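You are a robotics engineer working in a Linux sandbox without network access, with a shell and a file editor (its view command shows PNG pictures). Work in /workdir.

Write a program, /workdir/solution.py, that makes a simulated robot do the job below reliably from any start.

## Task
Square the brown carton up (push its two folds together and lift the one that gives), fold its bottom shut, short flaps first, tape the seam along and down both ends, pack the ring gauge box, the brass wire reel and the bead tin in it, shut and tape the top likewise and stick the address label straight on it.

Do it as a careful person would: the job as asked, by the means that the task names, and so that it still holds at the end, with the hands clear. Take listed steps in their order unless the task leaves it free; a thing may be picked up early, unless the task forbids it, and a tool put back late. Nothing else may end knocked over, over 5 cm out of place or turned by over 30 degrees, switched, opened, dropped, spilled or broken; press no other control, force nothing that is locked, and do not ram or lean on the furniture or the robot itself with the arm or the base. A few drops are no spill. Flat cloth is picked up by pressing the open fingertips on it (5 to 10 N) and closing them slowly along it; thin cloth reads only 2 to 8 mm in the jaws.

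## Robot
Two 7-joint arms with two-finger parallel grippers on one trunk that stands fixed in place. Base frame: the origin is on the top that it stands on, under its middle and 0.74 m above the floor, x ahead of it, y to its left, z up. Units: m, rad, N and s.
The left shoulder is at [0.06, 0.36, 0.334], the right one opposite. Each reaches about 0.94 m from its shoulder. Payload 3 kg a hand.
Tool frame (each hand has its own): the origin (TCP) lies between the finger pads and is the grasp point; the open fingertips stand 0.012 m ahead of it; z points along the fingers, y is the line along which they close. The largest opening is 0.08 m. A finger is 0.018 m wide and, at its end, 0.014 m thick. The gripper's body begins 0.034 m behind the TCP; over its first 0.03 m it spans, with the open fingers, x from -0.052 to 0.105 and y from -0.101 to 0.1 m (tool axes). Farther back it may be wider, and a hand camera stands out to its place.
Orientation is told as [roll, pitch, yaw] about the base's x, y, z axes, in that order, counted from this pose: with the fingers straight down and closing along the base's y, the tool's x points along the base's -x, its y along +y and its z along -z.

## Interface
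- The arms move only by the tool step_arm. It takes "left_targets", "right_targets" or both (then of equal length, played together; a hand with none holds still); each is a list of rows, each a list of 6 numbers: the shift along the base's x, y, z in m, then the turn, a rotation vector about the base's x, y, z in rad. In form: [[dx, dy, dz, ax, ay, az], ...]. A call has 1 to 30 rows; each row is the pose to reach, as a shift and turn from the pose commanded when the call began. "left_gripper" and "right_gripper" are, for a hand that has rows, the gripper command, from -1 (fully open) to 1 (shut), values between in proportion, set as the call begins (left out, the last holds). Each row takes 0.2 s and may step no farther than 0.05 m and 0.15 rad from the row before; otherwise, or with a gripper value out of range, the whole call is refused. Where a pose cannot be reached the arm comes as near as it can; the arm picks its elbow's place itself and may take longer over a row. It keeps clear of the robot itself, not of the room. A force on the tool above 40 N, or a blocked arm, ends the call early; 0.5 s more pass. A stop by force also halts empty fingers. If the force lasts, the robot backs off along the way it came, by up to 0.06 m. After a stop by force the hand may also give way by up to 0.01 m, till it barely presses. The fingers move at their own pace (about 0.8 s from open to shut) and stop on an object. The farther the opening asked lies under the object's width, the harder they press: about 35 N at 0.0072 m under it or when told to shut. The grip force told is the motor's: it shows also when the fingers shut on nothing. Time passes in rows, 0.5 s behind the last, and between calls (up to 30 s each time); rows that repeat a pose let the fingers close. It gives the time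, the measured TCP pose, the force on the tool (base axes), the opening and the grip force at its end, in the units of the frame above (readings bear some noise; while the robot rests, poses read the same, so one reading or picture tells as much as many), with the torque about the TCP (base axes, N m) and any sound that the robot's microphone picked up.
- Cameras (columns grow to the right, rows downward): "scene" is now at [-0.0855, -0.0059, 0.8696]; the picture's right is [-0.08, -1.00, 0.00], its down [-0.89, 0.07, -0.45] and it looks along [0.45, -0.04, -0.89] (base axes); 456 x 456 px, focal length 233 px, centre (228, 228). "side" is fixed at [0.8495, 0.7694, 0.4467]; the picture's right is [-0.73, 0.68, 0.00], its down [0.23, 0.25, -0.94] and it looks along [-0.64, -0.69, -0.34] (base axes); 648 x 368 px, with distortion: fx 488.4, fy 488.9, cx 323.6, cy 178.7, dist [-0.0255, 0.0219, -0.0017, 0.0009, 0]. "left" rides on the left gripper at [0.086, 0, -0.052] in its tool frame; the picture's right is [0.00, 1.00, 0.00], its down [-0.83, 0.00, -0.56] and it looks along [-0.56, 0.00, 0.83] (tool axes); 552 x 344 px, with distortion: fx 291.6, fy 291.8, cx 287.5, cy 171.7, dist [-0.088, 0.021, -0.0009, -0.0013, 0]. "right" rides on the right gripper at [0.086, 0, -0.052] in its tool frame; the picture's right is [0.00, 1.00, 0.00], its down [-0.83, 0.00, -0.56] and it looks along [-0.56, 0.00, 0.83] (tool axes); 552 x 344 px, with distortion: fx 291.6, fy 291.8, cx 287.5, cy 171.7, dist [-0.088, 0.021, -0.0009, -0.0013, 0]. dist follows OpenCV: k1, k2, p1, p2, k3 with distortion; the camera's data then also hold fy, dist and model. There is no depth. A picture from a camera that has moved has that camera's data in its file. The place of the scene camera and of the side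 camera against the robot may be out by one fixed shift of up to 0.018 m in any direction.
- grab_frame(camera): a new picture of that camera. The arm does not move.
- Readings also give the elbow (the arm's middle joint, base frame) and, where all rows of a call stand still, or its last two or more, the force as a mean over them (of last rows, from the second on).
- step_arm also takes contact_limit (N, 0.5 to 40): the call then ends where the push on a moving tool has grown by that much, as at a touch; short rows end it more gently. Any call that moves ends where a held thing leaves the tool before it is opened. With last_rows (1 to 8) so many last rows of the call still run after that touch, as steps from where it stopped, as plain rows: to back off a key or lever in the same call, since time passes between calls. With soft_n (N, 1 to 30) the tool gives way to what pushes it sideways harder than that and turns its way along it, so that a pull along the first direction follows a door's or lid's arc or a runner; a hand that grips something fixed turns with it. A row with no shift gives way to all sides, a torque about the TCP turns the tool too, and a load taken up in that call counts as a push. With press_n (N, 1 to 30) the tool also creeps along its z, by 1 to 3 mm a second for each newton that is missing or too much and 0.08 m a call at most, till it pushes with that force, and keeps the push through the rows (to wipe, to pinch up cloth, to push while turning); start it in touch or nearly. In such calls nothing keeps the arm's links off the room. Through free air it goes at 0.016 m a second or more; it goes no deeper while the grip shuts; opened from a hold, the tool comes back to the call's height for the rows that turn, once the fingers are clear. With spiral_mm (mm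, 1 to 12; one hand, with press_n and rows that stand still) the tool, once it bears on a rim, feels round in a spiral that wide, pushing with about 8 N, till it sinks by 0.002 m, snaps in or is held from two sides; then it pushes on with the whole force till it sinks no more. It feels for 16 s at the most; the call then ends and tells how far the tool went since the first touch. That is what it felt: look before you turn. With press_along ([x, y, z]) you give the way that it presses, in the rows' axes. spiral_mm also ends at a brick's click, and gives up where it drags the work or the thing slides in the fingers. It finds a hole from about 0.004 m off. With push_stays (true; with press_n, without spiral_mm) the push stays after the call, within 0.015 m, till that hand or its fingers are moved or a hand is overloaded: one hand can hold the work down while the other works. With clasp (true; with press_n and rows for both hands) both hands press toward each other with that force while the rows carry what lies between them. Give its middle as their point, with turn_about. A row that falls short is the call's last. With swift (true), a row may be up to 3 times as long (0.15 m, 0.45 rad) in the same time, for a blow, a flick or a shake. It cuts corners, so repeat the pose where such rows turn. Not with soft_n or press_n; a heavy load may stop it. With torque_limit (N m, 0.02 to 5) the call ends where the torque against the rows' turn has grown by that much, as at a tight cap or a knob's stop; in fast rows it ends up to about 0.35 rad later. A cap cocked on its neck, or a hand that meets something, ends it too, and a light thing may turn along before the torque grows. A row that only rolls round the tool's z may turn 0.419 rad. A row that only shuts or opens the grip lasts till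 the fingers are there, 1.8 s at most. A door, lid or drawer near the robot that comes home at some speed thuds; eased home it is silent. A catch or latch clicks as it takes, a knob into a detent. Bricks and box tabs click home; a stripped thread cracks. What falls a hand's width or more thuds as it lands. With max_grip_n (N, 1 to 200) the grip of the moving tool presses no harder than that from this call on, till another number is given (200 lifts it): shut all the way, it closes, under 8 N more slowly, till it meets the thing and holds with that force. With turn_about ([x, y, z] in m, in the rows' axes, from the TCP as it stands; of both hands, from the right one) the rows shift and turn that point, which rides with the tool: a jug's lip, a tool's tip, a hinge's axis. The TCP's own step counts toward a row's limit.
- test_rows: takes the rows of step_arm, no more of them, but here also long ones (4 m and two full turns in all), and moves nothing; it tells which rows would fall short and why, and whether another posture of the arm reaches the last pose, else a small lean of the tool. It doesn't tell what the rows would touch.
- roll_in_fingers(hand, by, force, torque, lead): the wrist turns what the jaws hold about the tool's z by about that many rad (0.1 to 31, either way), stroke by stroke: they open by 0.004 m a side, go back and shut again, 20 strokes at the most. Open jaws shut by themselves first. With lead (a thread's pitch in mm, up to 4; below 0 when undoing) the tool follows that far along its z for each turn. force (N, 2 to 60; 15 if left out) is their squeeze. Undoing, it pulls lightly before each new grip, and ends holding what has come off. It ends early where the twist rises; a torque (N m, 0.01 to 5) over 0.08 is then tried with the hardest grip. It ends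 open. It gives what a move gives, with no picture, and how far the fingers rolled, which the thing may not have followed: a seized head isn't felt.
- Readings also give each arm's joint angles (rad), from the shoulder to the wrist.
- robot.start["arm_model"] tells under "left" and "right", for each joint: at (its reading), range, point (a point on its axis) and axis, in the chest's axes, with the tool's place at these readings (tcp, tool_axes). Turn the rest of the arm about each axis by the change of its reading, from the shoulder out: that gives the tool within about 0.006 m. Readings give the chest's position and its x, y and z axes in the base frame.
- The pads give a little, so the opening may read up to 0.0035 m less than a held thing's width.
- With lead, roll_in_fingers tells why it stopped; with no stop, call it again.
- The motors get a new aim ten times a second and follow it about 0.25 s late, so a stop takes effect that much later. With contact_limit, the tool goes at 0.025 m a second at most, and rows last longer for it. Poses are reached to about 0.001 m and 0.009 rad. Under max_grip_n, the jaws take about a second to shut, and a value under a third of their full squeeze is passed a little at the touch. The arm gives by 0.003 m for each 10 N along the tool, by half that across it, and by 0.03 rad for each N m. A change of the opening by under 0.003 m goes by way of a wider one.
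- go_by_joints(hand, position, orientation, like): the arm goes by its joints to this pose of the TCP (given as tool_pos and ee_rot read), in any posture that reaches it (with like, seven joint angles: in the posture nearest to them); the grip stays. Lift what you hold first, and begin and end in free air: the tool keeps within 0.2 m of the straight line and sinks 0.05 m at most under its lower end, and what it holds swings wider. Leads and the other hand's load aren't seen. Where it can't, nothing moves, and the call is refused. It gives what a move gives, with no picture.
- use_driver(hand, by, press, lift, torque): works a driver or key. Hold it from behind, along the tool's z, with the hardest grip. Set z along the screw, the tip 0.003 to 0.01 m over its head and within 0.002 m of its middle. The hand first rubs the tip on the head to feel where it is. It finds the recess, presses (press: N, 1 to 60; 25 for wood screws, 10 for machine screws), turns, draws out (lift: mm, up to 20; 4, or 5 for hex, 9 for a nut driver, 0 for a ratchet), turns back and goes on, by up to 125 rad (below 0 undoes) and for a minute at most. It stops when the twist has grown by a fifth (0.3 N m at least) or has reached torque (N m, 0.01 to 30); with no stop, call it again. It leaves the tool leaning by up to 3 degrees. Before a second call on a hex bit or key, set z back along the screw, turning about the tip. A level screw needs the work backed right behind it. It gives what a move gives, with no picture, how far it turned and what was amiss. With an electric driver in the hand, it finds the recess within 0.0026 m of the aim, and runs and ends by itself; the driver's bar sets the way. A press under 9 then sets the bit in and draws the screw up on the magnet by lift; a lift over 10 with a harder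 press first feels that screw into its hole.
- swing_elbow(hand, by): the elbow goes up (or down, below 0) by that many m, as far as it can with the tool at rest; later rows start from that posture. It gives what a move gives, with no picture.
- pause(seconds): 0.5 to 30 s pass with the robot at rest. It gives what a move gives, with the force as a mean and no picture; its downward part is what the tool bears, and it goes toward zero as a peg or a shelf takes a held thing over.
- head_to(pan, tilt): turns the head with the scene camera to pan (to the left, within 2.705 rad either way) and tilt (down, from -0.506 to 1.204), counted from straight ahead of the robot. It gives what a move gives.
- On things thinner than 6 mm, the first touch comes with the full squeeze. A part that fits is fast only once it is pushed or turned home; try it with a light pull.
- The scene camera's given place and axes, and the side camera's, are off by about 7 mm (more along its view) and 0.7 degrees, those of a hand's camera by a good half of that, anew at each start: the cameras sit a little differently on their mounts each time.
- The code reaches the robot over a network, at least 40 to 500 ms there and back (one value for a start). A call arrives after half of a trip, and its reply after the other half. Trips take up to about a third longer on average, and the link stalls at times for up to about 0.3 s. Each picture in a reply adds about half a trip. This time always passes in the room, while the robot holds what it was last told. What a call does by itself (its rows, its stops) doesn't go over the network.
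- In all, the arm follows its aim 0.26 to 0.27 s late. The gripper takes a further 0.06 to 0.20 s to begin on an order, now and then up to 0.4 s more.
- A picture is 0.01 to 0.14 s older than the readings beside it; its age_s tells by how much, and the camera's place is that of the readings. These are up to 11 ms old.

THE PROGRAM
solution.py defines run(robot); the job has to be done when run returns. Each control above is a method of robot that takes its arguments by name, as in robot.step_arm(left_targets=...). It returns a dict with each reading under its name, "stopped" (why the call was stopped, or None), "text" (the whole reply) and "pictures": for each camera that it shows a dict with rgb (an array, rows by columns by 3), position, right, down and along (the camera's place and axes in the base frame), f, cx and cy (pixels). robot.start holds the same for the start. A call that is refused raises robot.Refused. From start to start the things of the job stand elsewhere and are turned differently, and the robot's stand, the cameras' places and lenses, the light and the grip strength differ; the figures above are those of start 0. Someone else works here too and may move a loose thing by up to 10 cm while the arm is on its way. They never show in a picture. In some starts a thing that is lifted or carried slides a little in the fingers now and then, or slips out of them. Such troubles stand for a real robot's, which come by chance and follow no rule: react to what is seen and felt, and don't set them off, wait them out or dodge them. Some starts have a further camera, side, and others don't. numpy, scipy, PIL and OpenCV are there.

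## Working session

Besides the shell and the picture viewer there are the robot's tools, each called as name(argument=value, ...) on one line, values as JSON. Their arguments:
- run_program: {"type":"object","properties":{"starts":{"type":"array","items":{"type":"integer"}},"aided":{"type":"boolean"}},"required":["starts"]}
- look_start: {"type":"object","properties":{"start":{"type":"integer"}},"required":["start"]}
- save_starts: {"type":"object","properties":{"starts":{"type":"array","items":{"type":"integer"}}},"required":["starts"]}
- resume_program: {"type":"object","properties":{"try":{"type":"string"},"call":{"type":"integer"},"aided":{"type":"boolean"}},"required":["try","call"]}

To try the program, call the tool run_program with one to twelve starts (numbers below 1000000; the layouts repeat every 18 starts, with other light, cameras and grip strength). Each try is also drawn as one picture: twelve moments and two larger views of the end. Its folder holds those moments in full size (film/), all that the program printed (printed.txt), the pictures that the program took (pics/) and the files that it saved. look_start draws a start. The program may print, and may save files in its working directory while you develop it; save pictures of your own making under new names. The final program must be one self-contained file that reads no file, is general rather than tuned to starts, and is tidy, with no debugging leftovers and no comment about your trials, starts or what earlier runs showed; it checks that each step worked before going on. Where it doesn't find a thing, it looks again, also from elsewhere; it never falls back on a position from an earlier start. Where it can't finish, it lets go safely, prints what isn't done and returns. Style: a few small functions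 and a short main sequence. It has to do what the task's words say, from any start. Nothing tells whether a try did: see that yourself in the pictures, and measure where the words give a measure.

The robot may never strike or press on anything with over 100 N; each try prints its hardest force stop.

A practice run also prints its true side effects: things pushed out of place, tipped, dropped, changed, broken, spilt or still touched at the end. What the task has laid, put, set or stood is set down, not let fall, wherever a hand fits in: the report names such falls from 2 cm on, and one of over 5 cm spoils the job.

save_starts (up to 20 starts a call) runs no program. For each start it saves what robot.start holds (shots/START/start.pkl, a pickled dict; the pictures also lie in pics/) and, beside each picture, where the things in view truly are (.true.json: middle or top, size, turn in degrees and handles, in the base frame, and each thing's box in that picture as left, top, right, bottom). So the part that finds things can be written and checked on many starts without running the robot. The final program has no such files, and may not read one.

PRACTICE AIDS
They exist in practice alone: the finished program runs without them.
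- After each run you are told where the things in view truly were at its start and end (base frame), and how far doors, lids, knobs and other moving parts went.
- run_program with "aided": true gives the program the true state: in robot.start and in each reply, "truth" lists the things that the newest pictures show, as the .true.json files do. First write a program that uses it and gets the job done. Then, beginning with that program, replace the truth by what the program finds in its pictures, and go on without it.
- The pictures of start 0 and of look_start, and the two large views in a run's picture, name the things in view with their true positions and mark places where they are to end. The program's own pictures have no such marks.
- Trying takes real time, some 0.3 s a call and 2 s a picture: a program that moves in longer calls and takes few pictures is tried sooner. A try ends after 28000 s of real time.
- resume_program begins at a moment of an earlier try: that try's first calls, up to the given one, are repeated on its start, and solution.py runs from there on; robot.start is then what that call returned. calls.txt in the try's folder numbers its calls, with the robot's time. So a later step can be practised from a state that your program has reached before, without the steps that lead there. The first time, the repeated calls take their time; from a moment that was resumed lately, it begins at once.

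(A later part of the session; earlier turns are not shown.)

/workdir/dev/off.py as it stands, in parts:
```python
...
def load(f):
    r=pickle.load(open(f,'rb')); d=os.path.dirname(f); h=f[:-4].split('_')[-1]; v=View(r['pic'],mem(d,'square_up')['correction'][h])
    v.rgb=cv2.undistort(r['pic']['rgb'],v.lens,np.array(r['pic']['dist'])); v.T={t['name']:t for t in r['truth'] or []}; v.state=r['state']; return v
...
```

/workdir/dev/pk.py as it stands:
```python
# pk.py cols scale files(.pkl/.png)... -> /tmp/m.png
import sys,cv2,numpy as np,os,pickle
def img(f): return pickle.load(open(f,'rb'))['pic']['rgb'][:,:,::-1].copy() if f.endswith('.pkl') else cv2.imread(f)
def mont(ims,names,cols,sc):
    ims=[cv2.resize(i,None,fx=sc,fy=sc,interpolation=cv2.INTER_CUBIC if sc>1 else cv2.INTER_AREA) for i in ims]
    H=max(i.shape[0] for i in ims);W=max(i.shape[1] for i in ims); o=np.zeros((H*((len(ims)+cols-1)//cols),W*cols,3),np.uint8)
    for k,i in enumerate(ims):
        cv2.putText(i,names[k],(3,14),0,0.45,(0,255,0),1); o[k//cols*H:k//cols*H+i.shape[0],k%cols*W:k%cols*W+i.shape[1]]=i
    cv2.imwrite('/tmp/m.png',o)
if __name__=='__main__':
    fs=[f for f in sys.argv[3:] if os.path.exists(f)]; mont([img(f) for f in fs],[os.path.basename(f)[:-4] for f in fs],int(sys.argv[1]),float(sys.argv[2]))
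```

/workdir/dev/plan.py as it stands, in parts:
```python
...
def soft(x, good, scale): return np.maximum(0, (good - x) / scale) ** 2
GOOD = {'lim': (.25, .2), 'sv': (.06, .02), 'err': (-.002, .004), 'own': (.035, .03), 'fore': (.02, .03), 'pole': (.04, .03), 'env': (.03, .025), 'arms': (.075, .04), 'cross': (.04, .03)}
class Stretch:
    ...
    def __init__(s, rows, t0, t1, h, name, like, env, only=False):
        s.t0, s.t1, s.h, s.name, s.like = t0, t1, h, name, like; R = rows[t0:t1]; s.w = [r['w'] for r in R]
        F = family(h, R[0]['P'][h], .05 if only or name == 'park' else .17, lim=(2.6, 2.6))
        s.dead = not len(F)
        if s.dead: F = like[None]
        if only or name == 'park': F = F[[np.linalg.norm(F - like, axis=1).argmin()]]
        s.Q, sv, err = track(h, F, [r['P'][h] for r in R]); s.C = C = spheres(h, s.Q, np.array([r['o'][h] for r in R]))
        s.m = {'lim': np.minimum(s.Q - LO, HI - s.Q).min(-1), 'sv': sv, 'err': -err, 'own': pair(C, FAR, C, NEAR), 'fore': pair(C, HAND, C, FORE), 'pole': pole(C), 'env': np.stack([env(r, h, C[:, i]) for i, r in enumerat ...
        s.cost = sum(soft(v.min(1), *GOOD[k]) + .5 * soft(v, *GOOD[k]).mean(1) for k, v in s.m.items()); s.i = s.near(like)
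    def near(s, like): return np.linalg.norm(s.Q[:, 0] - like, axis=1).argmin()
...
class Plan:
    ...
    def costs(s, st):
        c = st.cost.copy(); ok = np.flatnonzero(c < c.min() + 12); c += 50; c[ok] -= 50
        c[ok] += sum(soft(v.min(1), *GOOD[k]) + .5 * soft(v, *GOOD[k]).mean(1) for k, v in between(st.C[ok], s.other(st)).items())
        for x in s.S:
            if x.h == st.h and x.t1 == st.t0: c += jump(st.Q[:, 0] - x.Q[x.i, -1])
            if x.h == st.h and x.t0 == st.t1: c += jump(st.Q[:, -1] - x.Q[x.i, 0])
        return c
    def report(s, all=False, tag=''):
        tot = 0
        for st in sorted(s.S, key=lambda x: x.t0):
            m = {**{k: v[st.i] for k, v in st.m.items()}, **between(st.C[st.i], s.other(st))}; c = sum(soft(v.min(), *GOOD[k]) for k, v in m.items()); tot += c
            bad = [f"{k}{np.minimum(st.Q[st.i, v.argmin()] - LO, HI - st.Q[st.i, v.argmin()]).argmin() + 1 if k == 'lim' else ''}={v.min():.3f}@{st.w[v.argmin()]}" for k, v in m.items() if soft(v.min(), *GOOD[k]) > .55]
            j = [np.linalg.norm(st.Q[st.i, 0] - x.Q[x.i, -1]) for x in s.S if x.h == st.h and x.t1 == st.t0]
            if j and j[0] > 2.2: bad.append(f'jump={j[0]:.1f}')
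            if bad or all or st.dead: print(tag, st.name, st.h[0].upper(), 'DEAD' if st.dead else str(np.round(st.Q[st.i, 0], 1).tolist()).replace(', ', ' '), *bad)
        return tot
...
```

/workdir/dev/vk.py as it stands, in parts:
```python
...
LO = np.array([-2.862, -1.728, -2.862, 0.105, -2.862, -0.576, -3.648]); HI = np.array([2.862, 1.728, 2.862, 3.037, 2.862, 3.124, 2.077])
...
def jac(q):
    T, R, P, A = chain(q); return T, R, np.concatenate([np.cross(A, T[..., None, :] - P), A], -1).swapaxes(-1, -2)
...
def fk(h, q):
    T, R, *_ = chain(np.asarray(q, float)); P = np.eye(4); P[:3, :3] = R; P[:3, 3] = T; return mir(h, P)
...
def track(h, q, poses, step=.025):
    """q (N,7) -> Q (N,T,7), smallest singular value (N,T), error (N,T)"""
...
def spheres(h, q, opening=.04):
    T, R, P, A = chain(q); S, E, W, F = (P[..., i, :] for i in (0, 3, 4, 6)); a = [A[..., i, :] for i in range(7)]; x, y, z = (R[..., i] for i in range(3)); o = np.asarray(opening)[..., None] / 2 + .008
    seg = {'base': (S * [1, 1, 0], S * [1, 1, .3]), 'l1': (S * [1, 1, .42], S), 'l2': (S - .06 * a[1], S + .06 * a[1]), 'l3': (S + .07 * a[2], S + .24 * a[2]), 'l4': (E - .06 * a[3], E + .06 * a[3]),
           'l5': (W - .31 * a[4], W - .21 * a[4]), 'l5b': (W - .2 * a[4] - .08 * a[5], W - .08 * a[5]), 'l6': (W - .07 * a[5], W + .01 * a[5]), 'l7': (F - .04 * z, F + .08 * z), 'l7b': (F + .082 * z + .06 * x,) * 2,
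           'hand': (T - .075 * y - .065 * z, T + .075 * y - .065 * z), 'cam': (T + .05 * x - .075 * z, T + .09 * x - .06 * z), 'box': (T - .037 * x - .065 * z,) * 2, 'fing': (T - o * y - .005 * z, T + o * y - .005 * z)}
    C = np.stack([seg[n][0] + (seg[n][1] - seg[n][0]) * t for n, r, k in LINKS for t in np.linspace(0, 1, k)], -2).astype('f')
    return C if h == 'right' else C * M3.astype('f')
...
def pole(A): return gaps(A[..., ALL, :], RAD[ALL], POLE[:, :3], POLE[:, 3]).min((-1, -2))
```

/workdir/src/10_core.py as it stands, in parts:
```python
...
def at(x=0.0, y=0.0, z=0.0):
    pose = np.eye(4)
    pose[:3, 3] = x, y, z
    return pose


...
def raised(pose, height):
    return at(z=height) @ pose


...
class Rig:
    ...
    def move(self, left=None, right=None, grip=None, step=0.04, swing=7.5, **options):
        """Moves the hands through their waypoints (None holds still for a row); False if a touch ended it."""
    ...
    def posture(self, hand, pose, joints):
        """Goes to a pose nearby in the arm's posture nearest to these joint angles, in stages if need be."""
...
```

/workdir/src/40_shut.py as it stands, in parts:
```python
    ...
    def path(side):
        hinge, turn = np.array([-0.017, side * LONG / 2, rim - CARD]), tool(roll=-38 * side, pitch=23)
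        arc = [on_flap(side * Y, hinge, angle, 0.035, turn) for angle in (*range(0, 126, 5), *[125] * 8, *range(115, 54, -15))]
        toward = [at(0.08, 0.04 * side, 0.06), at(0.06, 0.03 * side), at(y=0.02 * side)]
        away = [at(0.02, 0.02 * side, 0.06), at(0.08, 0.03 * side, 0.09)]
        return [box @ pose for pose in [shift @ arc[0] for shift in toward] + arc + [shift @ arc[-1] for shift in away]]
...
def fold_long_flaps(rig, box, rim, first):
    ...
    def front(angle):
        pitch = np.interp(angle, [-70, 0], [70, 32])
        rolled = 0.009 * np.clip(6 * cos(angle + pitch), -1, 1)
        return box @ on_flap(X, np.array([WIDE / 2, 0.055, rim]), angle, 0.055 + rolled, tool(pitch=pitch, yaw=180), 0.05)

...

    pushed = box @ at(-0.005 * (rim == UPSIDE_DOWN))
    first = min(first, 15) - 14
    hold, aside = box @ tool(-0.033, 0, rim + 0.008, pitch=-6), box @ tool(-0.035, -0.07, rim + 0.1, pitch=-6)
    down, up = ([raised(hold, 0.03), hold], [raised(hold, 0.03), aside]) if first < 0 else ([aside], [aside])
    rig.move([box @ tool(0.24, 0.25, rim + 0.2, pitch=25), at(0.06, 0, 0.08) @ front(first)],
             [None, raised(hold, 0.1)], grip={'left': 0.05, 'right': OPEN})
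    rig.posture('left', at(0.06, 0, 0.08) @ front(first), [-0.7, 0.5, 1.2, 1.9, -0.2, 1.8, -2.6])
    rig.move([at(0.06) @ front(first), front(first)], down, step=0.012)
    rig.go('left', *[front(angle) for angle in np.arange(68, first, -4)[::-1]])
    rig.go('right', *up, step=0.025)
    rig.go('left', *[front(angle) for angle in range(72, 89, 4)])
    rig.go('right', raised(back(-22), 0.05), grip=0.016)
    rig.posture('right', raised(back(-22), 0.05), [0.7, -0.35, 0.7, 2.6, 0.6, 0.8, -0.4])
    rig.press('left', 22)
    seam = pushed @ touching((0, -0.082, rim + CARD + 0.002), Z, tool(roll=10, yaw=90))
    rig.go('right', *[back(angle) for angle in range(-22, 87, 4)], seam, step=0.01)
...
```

```bash
cd /workdir/dev; cp /tmp/calls.pkl calls046.pkl; cat > /tmp/nul.py <<'E'
import sys; sys.path.insert(0,'/workdir/dev')
import pickle,numpy as np
from vk import *
np.set_printoptions(precision=2,suppress=True,linewidth=200)
D=[]
for d,n,name,k,a,b in pickle.load(open('calls046.pkl','rb')):
    if name!='step_arm' or b['stopped'] or 'out of reach' in b['text'] or 'press_n' in k: continue
    for h in ('left','right'):
        if h+'_targets' not in k: continue
        q0=np.array(a[h+'_joint angles']); q1=np.array(b[h+'_joint angles']); P0=fk(h,q0); Ps=[P0]
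        for r in np.array(k[h+'_targets']):
            P=P0.copy(); P[:3,3]+=r[:3]; P[:3,:3]=Rot.from_rotvec(r[3:]).as_matrix()@P[:3,:3]; Ps.append(P)
        Q,sv,err=track(h,q0[None],Ps); Q=Q[0]; nv=np.linalg.svd(jac(Q)[2])[2][:,-1]
        for i in range(1,len(nv)): nv[i]*=np.sign(nv[i]@nv[i-1])
        D.append(dict(d=d,n=n,h=h,Ps=Ps,Q=Q,nv=nv,q1=q1,dev=nv[-1]@(q1-Q[-1]),tot=np.linalg.norm(q1-Q[-1]),len=np.linalg.norm(np.diff(Q,axis=0),axis=1).sum(),rows=len(Ps)-1,pole=pole(spheres(h,Q)).min(),lim=np.minimum(Q-LO,HI-Q).min()))
pickle.dump(D,open('/tmp/D.pkl','wb'))
tot=np.array([x['tot'] for x in D]); print(len(D),np.percentile(tot,[50,75,90,95,99]))
seen=set()
for x in sorted(D,key=lambda x:-x['tot']):
    key=(x['h'],tuple(np.round(x['Ps'][-1][:3,3]*12)))
    if key in seen: continue
    seen.add(key)
    if len(seen)<26: print(x['d'][-2:],x['n'],x['h'][0],x['rows'],'len %.1f pole %.2f lim %.2f'%(x['len'],x['pole'],x['lim']),x['Q'][0].round(1),x['Q'][-1].round(1),x['q1'].round(1))
E
python /tmp/nul.py
```

```text
1529 [0.01 0.02 0.04 0.05 0.41]
83 15 r 11 len 3.0 pole 0.05 lim 0.38 [-1.5  0.6  2.1  2.4 -0.6  1.1  0.1] [ 0.3  0.5  0.7  2.5 -1.   0.4  0.4] [-1.2 -0.5  2.5  2.5  1.   0.3 -1. ]
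85 102 r 13 len 3.0 pole 0.01 lim 0.09 [-0.5 -0.3  1.9  2.3 -0.2  0.7  1.8] [-1.3  1.   2.2  2.5 -0.8  1.4  1.5] [ 0.1 -0.6  0.5  2.6  0.3  1.1  0.6]
83 245 l 27 len 3.0 pole 0.22 lim 0.45 [-0.7 -0.   1.2  2.6  0.2  1.1 -2.8] [-0.7  0.3  0.8  2.   0.3  1.9 -0.1] [ 1.2  0.6 -1.2  1.9  0.6  2.2 -0.7]
67 131 r 6 len 0.4 pole -0.02 lim 0.50 [ 0.5 -0.6  0.9  2.5  0.7  1.   0.5] [ 0.4 -0.6  1.1  2.5  0.5  1.   0.8] [ 1.7 -0.3 -0.2  2.5 -0.2  0.9  1.3]
85 90 r 5 len 0.8 pole -0.02 lim 0.52 [ 0.  -0.6  1.2  2.5  0.7  0.9  1. ] [-0.2 -0.8  1.7  2.3  0.5  0.8  1.3] [-0.4 -0.3  1.9  2.3 -0.2  0.8  1.8]
71 262 r 5 len 1.4 pole 0.12 lim -0.16 [ 0.5  0.1  0.6  2.5 -0.1  0.6  1.3] [ 0.8  0.3  0.5  2.3 -1.   0.8  2.2] [ 1.5  0.3 -0.2  2.3 -0.7  0.6  2.1]
74 261 r 5 len 1.4 pole 0.11 lim -0.13 [ 0.7  0.   0.4  2.5 -0.   0.6  1.3] [ 0.9  0.3  0.4  2.3 -0.9  0.7  2.2] [ 1.5  0.2 -0.3  2.4 -0.7  0.6  2.1]
83 8 l 18 len 0.9 pole 0.22 lim 0.56 [ 0.1 -0.3  0.2  2.5  0.3  1.7  0.2] [-0.1 -0.4  0.   2.5  0.   1.  -0.1] [ 0.5 -0.5 -0.6  2.5 -0.3  1.1  0.1]
67 133 l 13 len 0.6 pole 0.22 lim -0.02 [-1.6  1.3  2.2  2.8 -0.3  1.5 -1.6] [-1.8  1.3  2.1  3.1 -0.4  1.3 -1.6] [-1.6  1.6  1.9  3.  -0.7  1.5 -1.3]
67 138 l 6 len 0.4 pole 0.21 lim -0.02 [-1.6  1.7  1.9  3.  -0.7  1.6 -1.2] [-1.4  1.7  2.1  2.9 -0.5  1.7 -1.2] [-1.6  1.5  2.2  2.9 -0.4  1.5 -1.4]
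83 230 l 10 len 0.2 pole 0.21 lim 0.42 [-0.8 -0.   1.3  2.5  0.2  1.2 -3. ] [-0.8 -0.   1.3  2.6  0.2  1.1 -3. ] [-1.  -0.2  1.5  2.6  0.4  1.2 -3.2]
85 228 l 10 len 0.2 pole 0.13 lim 0.33 [-0.7 -0.3  1.3  2.6  0.5  1.2 -3.2] [-0.7 -0.3  1.3  2.7  0.5  1.2 -3.2] [-0.8 -0.6  1.4  2.7  0.7  1.3 -3.4]
83 23 r 19 len 3.5 pole 0.04 lim 0.11 [-1.2 -0.6  2.5  2.5  1.   0.4 -1. ] [-2.3 -1.   2.7  1.5  1.5  2.  -1. ] [-2.1 -1.1  2.5  1.5  1.7  2.2 -1. ]
71 57 r 6 len 0.7 pole 0.15 lim 0.43 [ 0.6  0.2  0.6  2.2 -0.3  0.7  1.6] [ 0.6 -0.2  0.6  2.4 -0.   0.9  1.4] [ 0.8 -0.2  0.3  2.4 -0.1  0.9  1.4]
79 147 l 16 len 1.6 pole 0.30 lim 0.28 [-2.   0.6  2.5  2.2 -0.2  1.7 -1.1] [-2.5  0.5  2.6  2.5 -0.3  1.1  0.2] [-2.3  0.5  2.4  2.5 -0.4  1.1  0.3]
85 65 l 18 len 2.0 pole 0.24 lim 0.15 [-1.6  0.5  2.1  2.7 -0.2  1.2 -2.5] [-2.2  0.8  2.7  2.6 -0.1  1.5 -1.1] [-2.   0.8  2.6  2.6 -0.2  1.5 -1. ]
78 31 r 5 len 0.5 pole 0.22 lim 0.11 [ 0.6  1.3 -0.   0.9  1.2  2.  -0.8] [ 0.5  1.6  0.1  0.6  1.1  2.  -0.7] [ 0.5  1.7  0.   0.5  1.2  2.  -0.7]
67 79 l 24 len 2.4 pole 0.30 lim 0.31 [-1.6  0.6  2.2  2.5 -0.2  1.5 -2.5] [-2.4  0.5  2.5  2.5 -0.3  1.2 -0.3] [-2.3  0.5  2.4  2.5 -0.3  1.2 -0.3]
78 108 r 13 len 2.5 pole -0.00 lim 0.65 [-0.4 -0.6  1.8  2.4  0.2  0.6  1.3] [-0.3 -0.3  0.8  2.3  0.2  1.1  0.4] [-0.4 -0.3  0.9  2.3  0.3  1.1  0.4]
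67 45 r 29 len 3.0 pole 0.17 lim 0.47 [ 0.7  1.3 -0.   1.3  1.3  1.8 -1. ] [ 1.2  0.  -0.1  2.4  0.3  0.4 -0.5] [ 1.2  0.  -0.1  2.4  0.3  0.4 -0.5]
73 57 l 21 len 1.3 pole 0.28 lim 0.54 [-0.8  0.4  1.3  2.1 -0.1  1.6 -2.7] [-1.4  0.3  1.9  2.5 -0.1  1.3 -2.7] [-1.4  0.4  1.9  2.5 -0.2  1.3 -2.7]
78 40 r 29 len 3.1 pole 0.17 lim 0.18 [ 0.6  1.5  0.   0.8  1.2  1.9 -0.8] [ 1.2  0.1 -0.2  2.2  0.4  0.4 -0.7] [ 1.1  0.1 -0.2  2.2  0.4  0.4 -0.7]
85 254 r 30 len 2.0 pole 0.13 lim 0.60 [ 1.2  0.1 -0.6  2.2  0.8  1.6 -0.1] [ 1.5 -0.  -0.2  2.4  0.   0.7  1.2] [ 1.5 -0.  -0.3  2.4  0.   0.7  1.2]
83 8 r 18 len 3.4 pole -0.05 lim 0.46 [-0.5 -0.2  0.7  2.2  0.2  2.   0.1] [-1.  -0.7  2.4  2.1  0.9  0.6 -0.2] [-1.  -0.7  2.4  2.1  0.8  0.6 -0.2]
85 254 l 30 len 3.2 pole 0.21 lim 0.58 [-0.4  0.1  0.5  2.2  0.3  1.9 -0.2] [-0.  -0.2  0.3  2.5  0.2  1.4 -2.5] [ 0.  -0.2  0.3  2.5  0.2  1.4 -2.5]
```

```bash
cd /workdir/dev; python - <<'E'
s=open('plan.py').read()
s=s.replace(".05 if only or name == 'park' else .17",".05 if only or name == 'park' else .12")
s=s.replace("""        for x in s.S:
            if x.h == st.h and x.t1 == st.t0: c += jump""","""        c = np.minimum(c, 30); near = np.linalg.norm(st.Q[:, None, 0] - st.Q[None, :, 0], axis=2) < .3; c = .5 * c + .5 * (near * c).max(1) + 1.0 * (near.sum(1) < 4)
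        for x in s.S:
            if x.h == st.h and x.t1 == st.t0: c += jump""")
s=s.replace("'pole': (.04, .03)","'pole': (.025, .03)")
s=s.replace("if soft(v.min(), *GOOD[k]) > .55]","if soft(v.min(), *GOOD[k]) > .55 and not (k == 'env' and st.w[v.argmin()].startswith('fold_short') and v.min() > 0)]")
open('plan.py','w').write(s)
s=open('../src/40_shut.py').read()
s=s.replace("""    rig.move([at(0.06) @ front(first), front(first)], down""","""    rig.posture('right', raised(hold, 0.1), [0.6, 0.2, 0.7, 2.2, -0.3, 0.8, 1.6])
    rig.move([at(0.06) @ front(first), front(first)], down""")
open('../src/40_shut.py','w').write(s)
E
time python scen.py 0,11,13 shut_bottom,shut_top -o | cut -c1-230
```

```text
fold_long_flaps:685 left [-0.4, 1.3, 1.2, 1.3, -0.4, 2.3, -2.3]
fold_long_flaps:686 right [1.0, 0.1, 0.2, 2.3, -0.2, 0.8, 1.6]
fold_long_flaps:692 right [1.3, -0.3, 0.1, 2.6, 0.3, 0.8, -0.3]
fetch_gun:714 left [-1.3, 0.7, 1.3, 1.9, -0.6, 1.5, -0.1]
hold_back_flap:782 right [2.2, -0.3, -1.0, 2.5, -0.4, 0.8, 1.6]
return_gun:733 left [-0.1, 0.3, -0.1, 2.0, -0.1, 1.3, -0.6]
0 park L [-0.0 -0.4 0.0 2.5 0.0 1.0 -0.0] jump=3.3
0 fetch_gun:714 L [-1.3 0.7 1.3 1.9 -0.6 1.5 -0.1] arms=-0.005@tape_seam:771
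0 hold_back_flap:782 R [2.2 -0.3 -1.1 2.5 -0.4 0.8 1.6] arms=-0.005@tape_seam:771
0 park L [-0.0 -0.4 0.0 2.5 0.0 1.0 -0.0] jump=3.3
0 fetch_gun:714 L [-1.3 0.7 1.3 1.9 -0.6 1.5 -0.1] arms=0.020@tape_seam:771
0 hold_back_flap:782 R [2.1 0.0 -1.0 2.6 0.0 0.6 1.3] arms=0.020@tape_seam:771
0 total 19.8
11 fold_long_flaps:685 L [-0.8 1.1 1.7 1.8 -0.6 2.0 -2.2] jump=2.2
11 park L [-0.0 -0.4 0.0 2.5 0.0 1.0 -0.0] jump=3.3
11 fetch_gun:714 L [-1.3 0.7 1.3 1.9 -0.6 1.5 -0.1] arms=0.010@tape_seam:771 cross=0.017@tape_seam:768
11 hold_back_flap:782 R [2.2 -0.3 -1.0 2.5 -0.4 0.8 1.6] lim7=0.099@tape_seam:775 arms=0.010@tape_seam:771 cross=0.017@tape_seam:768
11 park R [-0.0 -0.4 0.0 2.5 0.0 1.0 -0.0] jump=2.2
11 park L [-0.0 -0.4 0.0 2.5 0.0 1.0 -0.0] jump=3.3
11 fetch_gun:714 L [-1.3 0.7 1.3 1.9 -0.6 1.5 -0.1] arms=0.037@tape_seam:771
11 hold_back_flap:782 R [2.2 -0.0 -1.1 2.6 -0.1 0.6 1.4] arms=0.037@tape_seam:771
11 total 16.7
13 park L [-0.1 -0.4 0.1 2.5 0.0 1.0 -0.0] lim4=0.015@fold_short_flaps:665
13 fold_long_flaps:685 L [-0.9 1.2 1.8 2.0 -0.6 2.0 -2.1] jump=2.6
13 park L [-0.0 -0.4 0.0 2.5 0.0 1.0 -0.0] lim4=0.041@close_in:496 jump=3.3
13 fetch_gun:714 L [-1.3 0.7 1.3 1.9 -0.6 1.5 -0.1] arms=0.037@tape_seam:771 cross=0.015@tape_seam:768
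13 hold_back_flap:782 R [2.2 -0.4 -0.9 2.6 -0.4 0.8 1.8] lim7=0.003@hold_back_flap:783 arms=0.037@tape_seam:771 cross=0.015@tape_seam:768
13 return_gun:733 L [-0.1 0.3 -0.1 2.0 -0.1 1.3 -0.6] lim4=0.037@put_down:721
13 park L [-0.0 -0.4 0.0 2.5 0.0 1.0 -0.0] lim4=0.007@fold_short_flaps:665
13 park R [-0.0 -0.4 0.0 2.5 0.0 1.0 -0.0] jump=2.3
13 park L [-0.0 -0.4 0.0 2.5 0.0 1.0 -0.0] lim4=0.041@close_in:496 jump=3.3
13 fetch_gun:714 L [-1.3 0.7 1.3 1.9 -0.6 1.5 -0.1] cross=0.017@tape_seam:768
13 hold_back_flap:782 R [2.3 -0.1 -1.1 2.6 -0.2 0.6 1.6] lim7=0.061@tape_seam:775 cross=0.017@tape_seam:768
13 return_gun:733 L [-0.1 0.3 -0.1 2.0 -0.1 1.3 -0.6] lim4=0.037@put_down:721
13 total 21.4
real	0m13.417s
user	0m12.827s
sys	0m0.767s
```

```bash
cd /workdir/runs; for d in 044_* 046_*; do awk -v d=$d '/^-- fold_long_flaps/{f=1;c=0} f&&/ go0 L/{g=1;c=0;next} f&&g&&/ st/{c++; if(c==2||c==3||(c==4&&$3=="L")) printf "%s %s %s %s %s %s %s %s| ", $3,$4,$5,$6,$7,$8,$9,(c==3?$13:""); if(c==4){print d; f=0;g=0}}' $d/log.txt; done | cut -c1-220; python ../dev/pk.py 3 1.0 046_start67/p06[0-2]*.pkl 046_start67/p08[0-9]*.pkl
```

```text
R p=[0.2746 0.1438 0.1867] F=[0.5 0.4 3.3] | L p=[0.3517 0.1822 0.2154] F=[-0.1 -2.2 6.5] o=0.0506| 044_start56
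R p=[0.2774 0.1429 0.1137] F=[-0.8 -1.3 3.6] | L p=[0.3839 0.1774 0.1691] F=[2.2 -1.3 -1.2] o=0.0506| L p=[0.3537 0.1833 0.1423] F=[3.9 1.2 1.8] | 044_start56
R p=[0.2745 0.1436 0.1866] F=[0.5 -0.4 3.6] | L p=[0.3522 0.1842 0.2159] F=[0.5 -0.4 7.0] o=0.0498| 044_start60
R p=[0.276 0.143 0.1136] F=[1.1 0.8 3.4] | L p=[0.3815 0.1769 0.169] F=[2.4 -1.2 -1.1] o=0.0497| L p=[0.3512 0.182 0.1409] F=[2.0 -0.8 3.4] | 044_start60
R p=[0.2764 0.144 0.1862] F=[-0.4 1.2 4.1] | L p=[0.3541 0.1826 0.2156] F=[0.5 -0.4 7.6] o=0.0497| 044_start63
R p=[0.2778 0.1443 0.1145] F=[0.3 1.5 2.3] | L p=[0.384 0.1773 0.1689] F=[1.4 1.1 2.0] o=0.0503| L p=[0.3548 0.1842 0.1424] F=[1.1 -0.5 4.1] | 044_start63
R p=[0.25 0.1401 0.1855] F=[0.9 -0.5 3.9] | L p=[0.3272 0.1799 0.2154] F=[1.4 0.2 6.6] o=0.0499| 044_start65
R p=[0.2506 0.1446 0.1135] F=[0.6 -1.3 2.7] | L p=[0.3566 0.178 0.169] F=[2.1 -1.4 0.0] o=0.0497| L p=[0.3269 0.1855 0.1415] F=[0.1 -0.1 3.6] | 044_start65
R p=[0.2 0.1398 0.2771] F=[-0.1 -1.1 -0.3] | L p=[0.2774 0.1828 0.2126] F=[-0.9 0.4 0.1] o=0.0499| 044_start67
R p=[0.1725 0.1177 0.2768] F=[-0.6 0.4 0.4] | L p=[0.2253 0.1858 0.214] F=[-0.2 0.0 -0.2] o=0.05| 044_start67
R p=[0.1153 0.1031 0.277] F=[0.7 0.8 0.4] | L p=[0.1682 0.1804 0.2263] F=[0.9 0.5 0.3] o=0.0501| L p=[0.1681 0.1805 0.2254] F=[-0.2 1.0 -0.2] | 044_start67
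R p=[0.2502 0.1423 0.1863] F=[0.2 0.4 3.3] | L p=[0.3266 0.1814 0.2152] F=[1.9 -0.2 6.7] o=0.0501| 044_start70
R p=[0.2518 0.1444 0.1137] F=[-0.3 -0.9 3.3] | L p=[0.3579 0.1783 0.1686] F=[1.6 -1.3 -0.3] o=0.0501| L p=[0.3286 0.1831 0.142] F=[0.0 0.4 4.1] | 044_start70
R p=[0.2742 0.1482 0.2775] F=[-0.8 0.2 -0.1] | L p=[0.3506 0.1871 0.2124] F=[0.4 -0.8 -0.1] o=0.0497| 044_start71
R p=[0.2814 0.1424 0.2769] F=[-1.2 -0.5 0.1] | L p=[0.3266 0.2146 0.2133] F=[-0.6 -1.2 0.9] o=0.0496| 044_start71
R p=[0.2247 0.1116 0.2758] F=[-0.2 0.7 -0.6] | L p=[0.2628 0.1873 0.2131] F=[0.1 -0.3 -0.9] o=0.0495| 044_start71
R p=[0.2751 0.1423 0.1851] F=[1.1 -0.7 3.6] | L p=[0.3524 0.1817 0.2157] F=[0.2 0.4 9.1] o=0.0503| 044_start73
R p=[0.2665 0.1341 0.2768] F=[0.4 -0.2 -0.3] | L p=[0.3414 0.1762 0.2148] F=[0.2 1.3 1.2] o=0.05| 044_start73
R p=[0.2647 0.1355 0.2777] F=[-0.6 0.0 -0.2] | L p=[0.3396 0.177 0.2135] F=[1.2 -0.5 2.2] o=0.0498| 044_start73
R p=[0.2047 0.1413 0.188] F=[-0.5 -1.2 1.5] | L p=[0.2862 0.1774 0.2219] F=[12.2 -0.6 21.6] o=0.0493| 046_start67
L p=[0.2702 0.1955 0.2479] F=[0.4 0.7 -0.4] | R p=[0.1529 0.06 0.2787] F=[0.6 0.4 1.0] o=0.0799| L p=[0.2123 0.1889 0.2114] F=[1.4 -0.6 0.3] | 046_start67
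R p=[0.1228 0.0352 0.2769] F=[0.0 0.2 -0.1] | L p=[0.1647 0.1837 0.2361] F=[0.0 0.7 0.0] o=0.0499| 046_start67
R p=[0.0996 0.0243 0.2765] F=[0.6 0.0 -0.1] | L p=[0.1592 0.1824 0.2478] F=[0.0 0.6 0.3] o=0.0498| 046_start67
R p=[0.2756 0.1414 0.1853] F=[-0.4 -0.1 3.6] | L p=[0.3525 0.1805 0.2162] F=[1.7 0.0 6.8] o=0.0497| 046_start71
R p=[0.2821 0.1539 0.1155] F=[-0.8 1.5 2.9] | L p=[0.3878 0.1859 0.17] F=[2.8 -0.4 0.4] o=0.05| L p=[0.3572 0.1927 0.1415] F=[3.5 -0.9 3.6] | 046_start71
R p=[0.2762 0.1431 0.1862] F=[0.1 0.1 3.9] | L p=[0.3529 0.1822 0.2156] F=[1.0 -0.6 7.2] o=0.0503| 046_start73
R p=[0.2797 0.1466 0.1141] F=[-1.3 -0.5 3.4] | L p=[0.3849 0.1814 0.1696] F=[0.9 -1.4 0.3] o=0.0496| L p=[0.3545 0.1875 0.1417] F=[2.5 -2.2 3.4] | 046_start73
R p=[0.2728 0.1365 0.1861] F=[0.3 1.3 3.5] | L p=[0.3506 0.1742 0.2161] F=[3.0 1.2 6.6] o=0.0498| 046_start74
R p=[0.278 0.1385 0.1134] F=[0.5 -0.2 3.6] | L p=[0.3823 0.1733 0.1688] F=[0.9 0.7 -1.0] o=0.05| L p=[0.3527 0.1793 0.1417] F=[4.0 0.7 2.2] | 046_start74
R p=[0.273 0.1417 0.1855] F=[0.5 -0.9 3.2] | L p=[0.3489 0.1818 0.2156] F=[0.6 -2.0 7.7] o=0.0499| 046_start78
R p=[0.2776 0.1451 0.1144] F=[0.8 -0.9 3.4] | L p=[0.3839 0.1787 0.1684] F=[2.2 0.4 -0.6] o=0.0501| L p=[0.3543 0.1854 0.1418] F=[1.0 1.1 3.4] | 046_start78
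R p=[0.2754 0.1385 0.1864] F=[-0.1 0.3 4.2] | L p=[0.3522 0.1785 0.2151] F=[0.5 -2.2 6.4] o=0.0505| 046_start79
R p=[0.2571 0.0747 0.2755] F=[0.0 0.2 0.0] | L p=[0.3462 0.1874 0.2128] F=[0.6 0.3 -0.5] o=0.0503| 046_start79
R p=[0.2535 0.0742 0.2767] F=[0.5 0.1 1.0] | L p=[0.3412 0.1841 0.2152] F=[-0.1 -0.5 0.7] o=0.0502| 046_start79
R p=[0.2512 0.0733 0.2771] F=[-0.2 0.5 -0.7] | L p=[0.3388 0.1839 0.2127] F=[1.0 -0.1 0.1] o=0.05| 046_start79
R p=[0.2482 0.1399 0.1871] F=[0.0 -1.0 3.0] | L p=[0.3236 0.1773 0.2157] F=[0.6 -0.2 6.5] o=0.0501| 046_start83
R p=[0.2518 0.1432 0.1136] F=[0.1 -2.7 2.6] | L p=[0.3534 0.1777 0.1684] F=[1.6 -1.0 0.2] o=0.0499| L p=[0.3254 0.1853 0.1428] F=[1.1 -0.4 4.1] | 046_start83
R p=[0.2287 0.0739 0.2034] F=[-0.1 0.6 -0.5] | L p=[0.293 0.2023 0.1397] F=[1.2 1.2 1.4] o=0.0501| 046_start83
R p=[0.1986 0.0431 0.204] F=[-0.4 0.9 -0.1] | L p=[0.2145 0.186 0.1412] F=[1.0 0.8 0.0] o=0.0499| 046_start83
R p=[0.2037 0.1557 0.1858] F=[-0.7 -1.2 4.0] | L p=[0.2816 0.1903 0.214] F=[0.0 3.2 10.3] o=0.0495| 046_start85
R p=[0.2022 0.1405 0.1144] F=[1.1 1.5 2.6] | L p=[0.3076 0.1741 0.1675] F=[1.6 -1.1 0.0] o=0.0495| L p=[0.2798 0.1797 0.1419] F=[1.7 -1.5 3.5] | 046_start85
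R p=[0.1742 0.0655 0.2047] F=[0.0 -0.4 0.3] | L p=[0.2415 0.1911 0.1416] F=[1.3 0.7 0.9] o=0.0494| 046_start85
```

```bash
cd /workdir/dev; python - <<'E'
import pickle,numpy as np
np.set_printoptions(precision=4,suppress=True,linewidth=200)
for d,n,name,k,a,b in pickle.load(open('calls046.pkl','rb')):
    if name=='step_arm' and len(k.get('left_targets',[]))==21 and n<80:
        print(d,n,'R',a['right_contact_force'],b['right_contact_force'],b['right_torque'],np.round(b['right_ee_rot'],2),b['right_opening'],'L',b['left_contact_force'],b['left_torque'],np.round(b['left_ee_rot'],3),b.get('heard'))
E
grep -A2 "^== square_up" ../runs/046_start67/log.txt | head -0; sed -n 60,92p ../runs/046_start67/log.txt | cut -c1-230 | grep -v "pic\|go0"
```

```text
046_start67 20 R [-0.9, 0.1, -0.2] [0.1, 0.6, -0.9] [-0.01, -0.02, 0.01] [0.   0.   1.44] 0.0158 L [0.3, 0.0, 0.9] [-0.03, 0.01, 0.0] [-0.002  0.469 -0.134] None
046_start67 67 R [-0.5, -1.2, 1.5] [-8.4, 3.3, 0.2] [0.01, -0.24, 0.06] [ 0.   -0.11 -0.21] 0.0797 L [12.2, -0.6, 21.6] [-0.6, 0.34, 0.31] [ 0.024 -0.558  2.932] None
046_start71 56 R [-0.4, -0.1, 3.6] [-0.7, 0.7, 3.2] [0.03, 0.04, -0.05] [-0.   -0.1  -0.22] 0.08 L [1.7, 0.0, 6.8] [-0.13, -0.02, 0.04] [ 0.007 -0.564  2.925] None
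046_start73 57 R [0.1, 0.1, 3.9] [0.4, 1.2, 3.5] [0.06, -0.01, 0.0] [-0.   -0.1  -0.22] 0.0801 L [1.0, -0.6, 7.2] [-0.23, 0.15, 0.04] [ 0.014 -0.559  2.918] None
046_start74 56 R [0.3, 1.3, 3.5] [-0.8, -1.0, 3.9] [-0.05, 0.05, -0.05] [-0.01 -0.1  -0.22] 0.0799 L [3.0, 1.2, 6.6] [0.04, -0.07, -0.01] [ 0.002 -0.557  2.925] None
046_start78 62 R [0.5, -0.9, 3.2] [0.1, 0.9, 2.1] [0.02, 0.01, -0.04] [-0.  -0.1 -0.2] 0.08 L [0.6, -2.0, 7.7] [-0.27, 0.06, 0.06] [ 0.009 -0.557  2.937] None
046_start79 56 R [-0.1, 0.3, 4.2] [-1.1, 0.1, 2.0] [0.0, 0.0, -0.05] [ 0.   -0.11 -0.21] 0.08 L [0.5, -2.2, 6.4] [-0.2, 0.11, 0.02] [ 0.009 -0.559  2.93 ] None
046_start83 57 R [0.0, -1.0, 3.0] [0.2, 0.4, 2.8] [-0.02, 0.03, -0.04] [ 0.   -0.11 -0.22] 0.0799 L [0.6, -0.2, 6.5] [-0.23, 0.03, 0.03] [ 0.009 -0.557  2.913] None
046_start85 56 R [-0.7, -1.2, 4.0] [-0.1, -1.3, 4.2] [0.0, 0.02, 0.0] [ 0.   -0.11 -0.23] 0.0801 L [0.0, 3.2, 10.3] [0.03, -0.02, 0.01] [ 0.    -0.559  2.915] None
[29] st7 L p=[0.3046 0.4007 0.048] F=[3.0 18.5 2.5] T=[0.2 0.0 -0.0] o=0.0 q=[-0.1 0.1 -0.0 2.9 -0.2 0.6 -0.1]  
[29] st7 R p=[0.2535 0.0273 0.0147] F=[-3.5 -19.3 5.9] T=[-0.1 0.0 0.0] o=0.0 q=[0.8 0.4 0.2 2.5 -0.5 0.2 0.0]  
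[30] st7 L p=[0.3032 0.3923 0.0777] F=[1.5 6.2 1.6] T=[0.1 -0.0 0.0] o=0.0 q=[-0.1 -0.0 -0.0 2.9 -0.2 0.7 -0.1]  
[30] st7 R p=[0.2536 0.0276 0.0146] F=[-0.9 -7.8 0.3] T=[-0.0 0.0 0.0] o=0.0 q=[0.8 0.4 0.2 2.5 -0.5 0.2 0.0]  
[31] st23 L p=[0.2965 0.3575 0.1231] F=[1.4 7.2 5.9] T=[0.0 -0.1 0.1] o=0.0 q=[-0.0 -0.2 0.0 2.9 -0.0 0.9 -0.1]  
[31] st23 R p=[0.2521 0.0255 0.0139] F=[-2.2 -6.1 -1.0] T=[-0.1 0.0 0.0] o=0.0 q=[0.8 0.4 0.2 2.5 -0.5 0.2 0.0]  
[32] st9 L p=[0.3029 0.4077 0.0404] F=[-0.3 -0.6 -0.1] T=[0.0 0.0 -0.0] o=0.0 q=[-0.1 0.1 -0.0 2.9 -0.2 0.6 -0.1]  
   [33] squeeze backb=0 backt=0 backW=166 frontb=0 frontt=0 leftb=0 leftt=0 leftW=14 tin/-18 ([0.264, 0.142, 0.002], 82.0, 0) ([0.308, 0.136, 0.079], 82.0)
-- open_fully
[34] st19 R p=[0.4257 0.1271 0.1216] F=[-0.5 0.0 0.9] T=[0.0 0.0 0.0] o=0.0141 q=[0.1 1.1 0.7 1.5 0.7 1.5 -0.8]  
[36] st5 R p=[0.4213 0.1295 0.0013] F=[0.0 -0.2 -0.7] T=[0.0 -0.0 0.0] o=0.0141 q=[0.6 1.3 -0.0 1.2 1.2 1.8 -1.0]  
[37] st5 R p=[0.3926 0.1482 0.0028] F=[-0.7 -0.6 -0.1] T=[-0.0 0.0 0.0] o=0.0141 q=[0.7 1.3 -0.0 1.3 1.3 1.8 -1.0]  
[38] st5 R p=[0.3929 0.148 0.0027] F=[0.8 0.2 0.5] T=[-0.0 -0.1 0.0] o=0.0028 q=[0.7 1.3 -0.0 1.3 1.3 1.8 -1.0]  
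[39] st30 L p=[0.2742 0.1716 0.1111] F=[-0.3 0.2 1.4] T=[0.0 0.0 0.0] o=0.0 q=[0.3 -0.1 0.3 2.8 0.3 0.9 0.2]  
[40] st2 L p=[0.2737 0.1685 0.107] F=[1.3 5.7 15.1] T=[-0.1 -0.0 -0.0] o=0.0 q=[0.3 -0.0 0.3 2.8 0.3 0.8 0.2]  
[41] pa0 L p=[0.2735 0.168 0.1067] F=[1.4 6.9 13.5] T=[-0.1 -0.0 0.0] o=0.0 q=[0.3 -0.0 0.3 2.8 0.3 0.8 0.2]  
[41] pa0 R p=[0.3924 0.1474 0.0029] F=[-1.9 -3.2 0.3] T=[0.0 -0.0 0.2] o=0.0031 q=[0.7 1.3 -0.0 1.3 1.3 1.8 -1.0]  
[42] st9 L p=[0.2877 0.2863 0.1483] F=[-0.9 0.9 -0.5] T=[0.0 0.0 0.0] o=0.0 q=[0.1 -0.3 0.1 2.9 0.1 1.0 0.0]  
[43] st9 L p=[0.4803 0.4027 0.3297] F=[-0.6 -0.1 0.6] T=[-0.0 -0.0 0.0] o=0.0 q=[-0.1 -0.4 -0.0 2.5 -0.0 1.1 -0.1]  
   [44] open_fully backb=0 backW=88 frontb=1 frontt=0 leftb=0 leftt=0 leftW=92 rightb=0 rightt=-0 rightW=92 tin/-18 ([0.264, 0.14, 0.002], 83.0, 0) ([0.308, 0.135, 0.079], 83.0)
-- stand_up
[45] st29 R p=[0.3149 0.1432 0.2579] F=[0.3 1.4 -0.3] T=[0.1 0.0 -0.0] o=0.0031 q=[1.2 0.0 -0.1 2.4 0.3 0.4 -0.5]  
[46] st7 R p=[0.3163 0.1444 0.2546] F=[0.6 -0.4 0.2] T=[0.1 -0.0 -0.0] o=0.0028 q=[1.2 0.0 -0.1 2.4 0.3 0.3 -0.5] stopped in row 4 (right hand): changed by as much as was asked 
   [47] stand_up backb=0 backW=90 frontb=0 frontt=0 leftb=0 leftt=0 leftW=90 rightb=0 rightt=1 rightW=90 tin/-18 ([0.311, 0.12, 0.128], 78.0, 90) ([0.236, 0.137, 0.173], 78.0)
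[48] st5 R p=[0.3163 0.1444 0.2545] F=[-0.4 0.1 0.1] T=[0.0 0.0 0.0] o=0.0298 q=[1.2 0.0 -0.1 2.4 0.3 0.3 -0.5]  
[49] st2 R p=[0.3106 0.1218 0.3099] F=[-0.4 0.3 -0.7] T=[0.0 -0.0 0.0] o=0.0298 q=[1.1 -0.1 -0.1 2.4 0.2 0.5 -0.5]  
[50] st14 L p=[0.4796 0.3611 0.3304] F=[-0.7 0.6 0.4] T=[0.0 -0.0 0.0] o=0.0797 q=[-0.0 -0.4 0.0 2.5 0.0 1.1 -0.0]  
[50] st14 R p=[0.4811 -0.3605 0.33] F=[0.3 0.1 0.0] T=[0.0 -0.0 0.0] o=0.0799 q=[0.4 -0.4 -0.4 2.5 -0.2 1.1 0.1]  
```

```bash
cd /workdir/runs; for d in 046_start{71,73,74,78,79,83,85} 044_start{56,65}; do echo -n "$d "; grep -E "\] (fold_short_flaps|fold_long_flaps) " $d/log.txt | head -4 | sed -E 's/.*\] (fold_[a-z]*).*\(\[([0-9.]+), ([0-9.]+), [0-9.]+\], ([0-9.-]+)\)$/\1 \2 \3 \4;/' | cut -c1-40 | tr '\n' ' '; echo; done; sed -n 19,39p 046_start67/log.txt | grep -v pic | cut -c1-170; grep -h -A4 "^-- squeeze" 046_*/log.txt | grep " L " | awk 'NR%2==0' | cut -c1-100
```

```text
046_start71 fold_short 0.31 0.128 78.0; fold_long 0.309 0.127 79.0; fold_short 0.312 0.142 78.0; fold_long 0.315 0.142 79.0; 
046_start73 fold_short 0.311 0.134 77.0; fold_long 0.307 0.133 80.0; fold_short 0.311 0.136 79.0; fold_long 0.313 0.136 80.0; 
046_start74 fold_short 0.308 0.127 77.0; fold_long 0.308 0.131 78.0; fold_short 0.309 0.129 79.0; fold_long 0.309 0.128 80.0; 
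046_start78 fold_short 0.31 0.138 78.0; fold_long 0.306 0.137 82.0; fold_short 0.311 0.136 78.0; fold_long 0.313 0.136 79.0; 
046_start79 fold_short 0.309 0.129 78.0; fold_long 0.305 0.129 80.0; 
046_start83 fold_short 0.282 0.133 78.0; fold_long 0.28 0.136 79.0; fold_short 0.282 0.134 79.0; 
046_start85 fold_short 0.238 0.142 77.0; fold_long 0.231 0.149 77.0; fold_short 0.235 0.131 78.0; 
044_start56 fold_short 0.31 0.134 77.0; fold_long 0.307 0.136 79.0; fold_short 0.311 0.135 79.0; fold_long 0.312 0.135 80.0; 
044_start65 fold_short 0.282 0.129 78.0; fold_long 0.281 0.131 79.0; fold_short 0.284 0.138 80.0; fold_long 0.284 0.139 80.0; 
== square_up
-- drag_to_edge
[6] st4 L p=[0.2817 0.2125 0.279] F=[-0.2 -0.7 0.2] T=[0.0 -0.0 -0.0] o=0.0799 q=[0.2 -0.2 0.2 2.5 0.3 1.7 0.2]  
   fit glance flat carton [0.1681, 0.0383, -0.0] yaw 6.2 shear -0.0 score 0.51
[8] st23 L p=[0.4834 0.4023 0.3299] F=[-0.1 0.2 0.2] T=[0.0 0.0 0.0] o=0.0799 q=[-0.0 -0.4 -0.1 2.5 -0.0 1.0 -0.1]  
[8] st23 R p=[0.1515 0.1794 0.0406] F=[0.0 -0.4 0.8] T=[-0.0 -0.0 0.0] o=0.0803 q=[1.0 0.6 0.4 2.2 -0.4 0.5 0.0]  
[9] st4 R p=[0.1559 0.1766 0.0248] F=[0.2 -0.7 4.0] T=[0.0 0.2 0.1] o=0.0803 q=[1.0 0.6 0.3 2.2 -0.5 0.4 0.0]  
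[10] st17 R p=[0.2762 0.1767 0.0243] F=[-4.4 1.1 15.6] T=[0.1 -0.2 0.1] o=0.0797 q=[0.9 0.6 0.3 2.1 -0.4 0.5 0.0]  
[11] st14 R p=[0.4472 -0.1536 0.2978] F=[0.9 0.5 0.0] T=[-0.0 0.0 0.0] o=0.0797 q=[0.4 -0.3 0.1 2.5 0.0 1.0 -0.3]  
[12] st6 L p=[0.3772 0.2115 0.2995] F=[1.0 -0.1 0.9] T=[0.0 0.0 0.0] o=0.0799 q=[0.2 -0.1 0.1 2.3 0.2 1.7 0.2]  
   fit glance flat carton [0.2546, 0.0365, 0.0] yaw -7.8 shear 0.0 score 0.60
   [14] drag_to_edge backb=0 backt=0 backW=178 frontb=0 frontt=0 leftb=0 leftt=0 leftW=2 tin/-18 ([0.265, 0.142, 0.002], 82.0, 0) ([0.309, 0.136, 0.079], 82.0)
-- squeeze
[15] st11 L p=[0.3096 0.4181 0.0331] F=[1.2 0.4 0.3] T=[0.0 0.0 0.0] o=0.0001 q=[-0.1 0.2 -0.1 2.8 -0.2 0.6 -0.1]  
[15] st11 R p=[0.2529 0.0145 0.0298] F=[0.8 0.3 -0.5] T=[0.0 -0.0 0.0] o=0.0 q=[0.8 0.4 0.2 2.6 -0.4 0.2 -0.0]  
[16] st5 L p=[0.3049 0.4186 0.0151] F=[-0.6 -0.6 0.6] T=[0.0 -0.0 0.0] o=0.0001 q=[-0.1 0.3 -0.1 2.8 -0.2 0.5 -0.1] stopped in row 5 (left hand): passed its limit at 40 N
[16] st5 R p=[0.2532 0.0172 0.0144] F=[0.6 -0.1 -0.2] T=[0.0 -0.0 -0.0] o=0.0 q=[0.8 0.4 0.2 2.6 -0.4 0.2 -0.0] stopped in row 5 (left hand): passed its limit at 40 N 
!! [16] square_up: a move was stopped in row 5 (left hand): the force on the tool passed its limit at 40 N (the readings are from after the stop); the commanded pose is n
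[16] st5 L p=[0.3049 0.4186 0.0151] F=[-0.6 -0.6 0.6] T=[0.0 -0.0 0.0] o=0.0001 q=[-0.1 0.3 -0.1 2.8
[27] st5 L p=[0.3056 0.42 0.0164] F=[-0.7 1.3 0.4] T=[0.0 -0.0 0.0] o=0.0 q=[-0.1 0.3 -0.1 2.8 -0.3 
[16] st5 L p=[0.3547 0.4192 0.0165] F=[-0.3 0.2 -0.3] T=[0.0 0.0 0.0] o=0.0002 q=[-0.0 0.3 -0.1 2.7 
[16] st5 L p=[0.3604 0.4177 0.0172] F=[0.1 0.4 -0.2] T=[-0.0 -0.0 -0.0] o=0.0001 q=[-0.4 0.3 0.2 2.7
[16] st5 L p=[0.3609 0.4168 0.015] F=[-1.6 -0.4 3.6] T=[-0.0 0.0 -0.0] o=0.0 q=[0.0 0.3 -0.1 2.7 -0.
[22] st4 L p=[0.3476 0.4223 0.0173] F=[-0.2 0.3 0.2] T=[-0.0 -0.0 -0.0] o=0.0001 q=[-0.2 0.3 0.0 2.7
[16] st4 L p=[0.3642 0.421 0.0179] F=[0.4 0.2 0.2] T=[0.0 -0.0 0.0] o=0.0 q=[-0.0 0.3 -0.1 2.7 -0.1 
[16] st5 L p=[0.3116 0.4213 0.0163] F=[0.7 -0.6 0.6] T=[-0.0 -0.0 0.0] o=0.0003 q=[0.4 0.3 -0.5 2.8 
[16] st4 L p=[0.3049 0.4211 0.0194] F=[0.4 -1.3 0.5] T=[0.0 -0.0 0.0] o=0.0001 q=[-0.1 0.2 -0.1 2.8 
```

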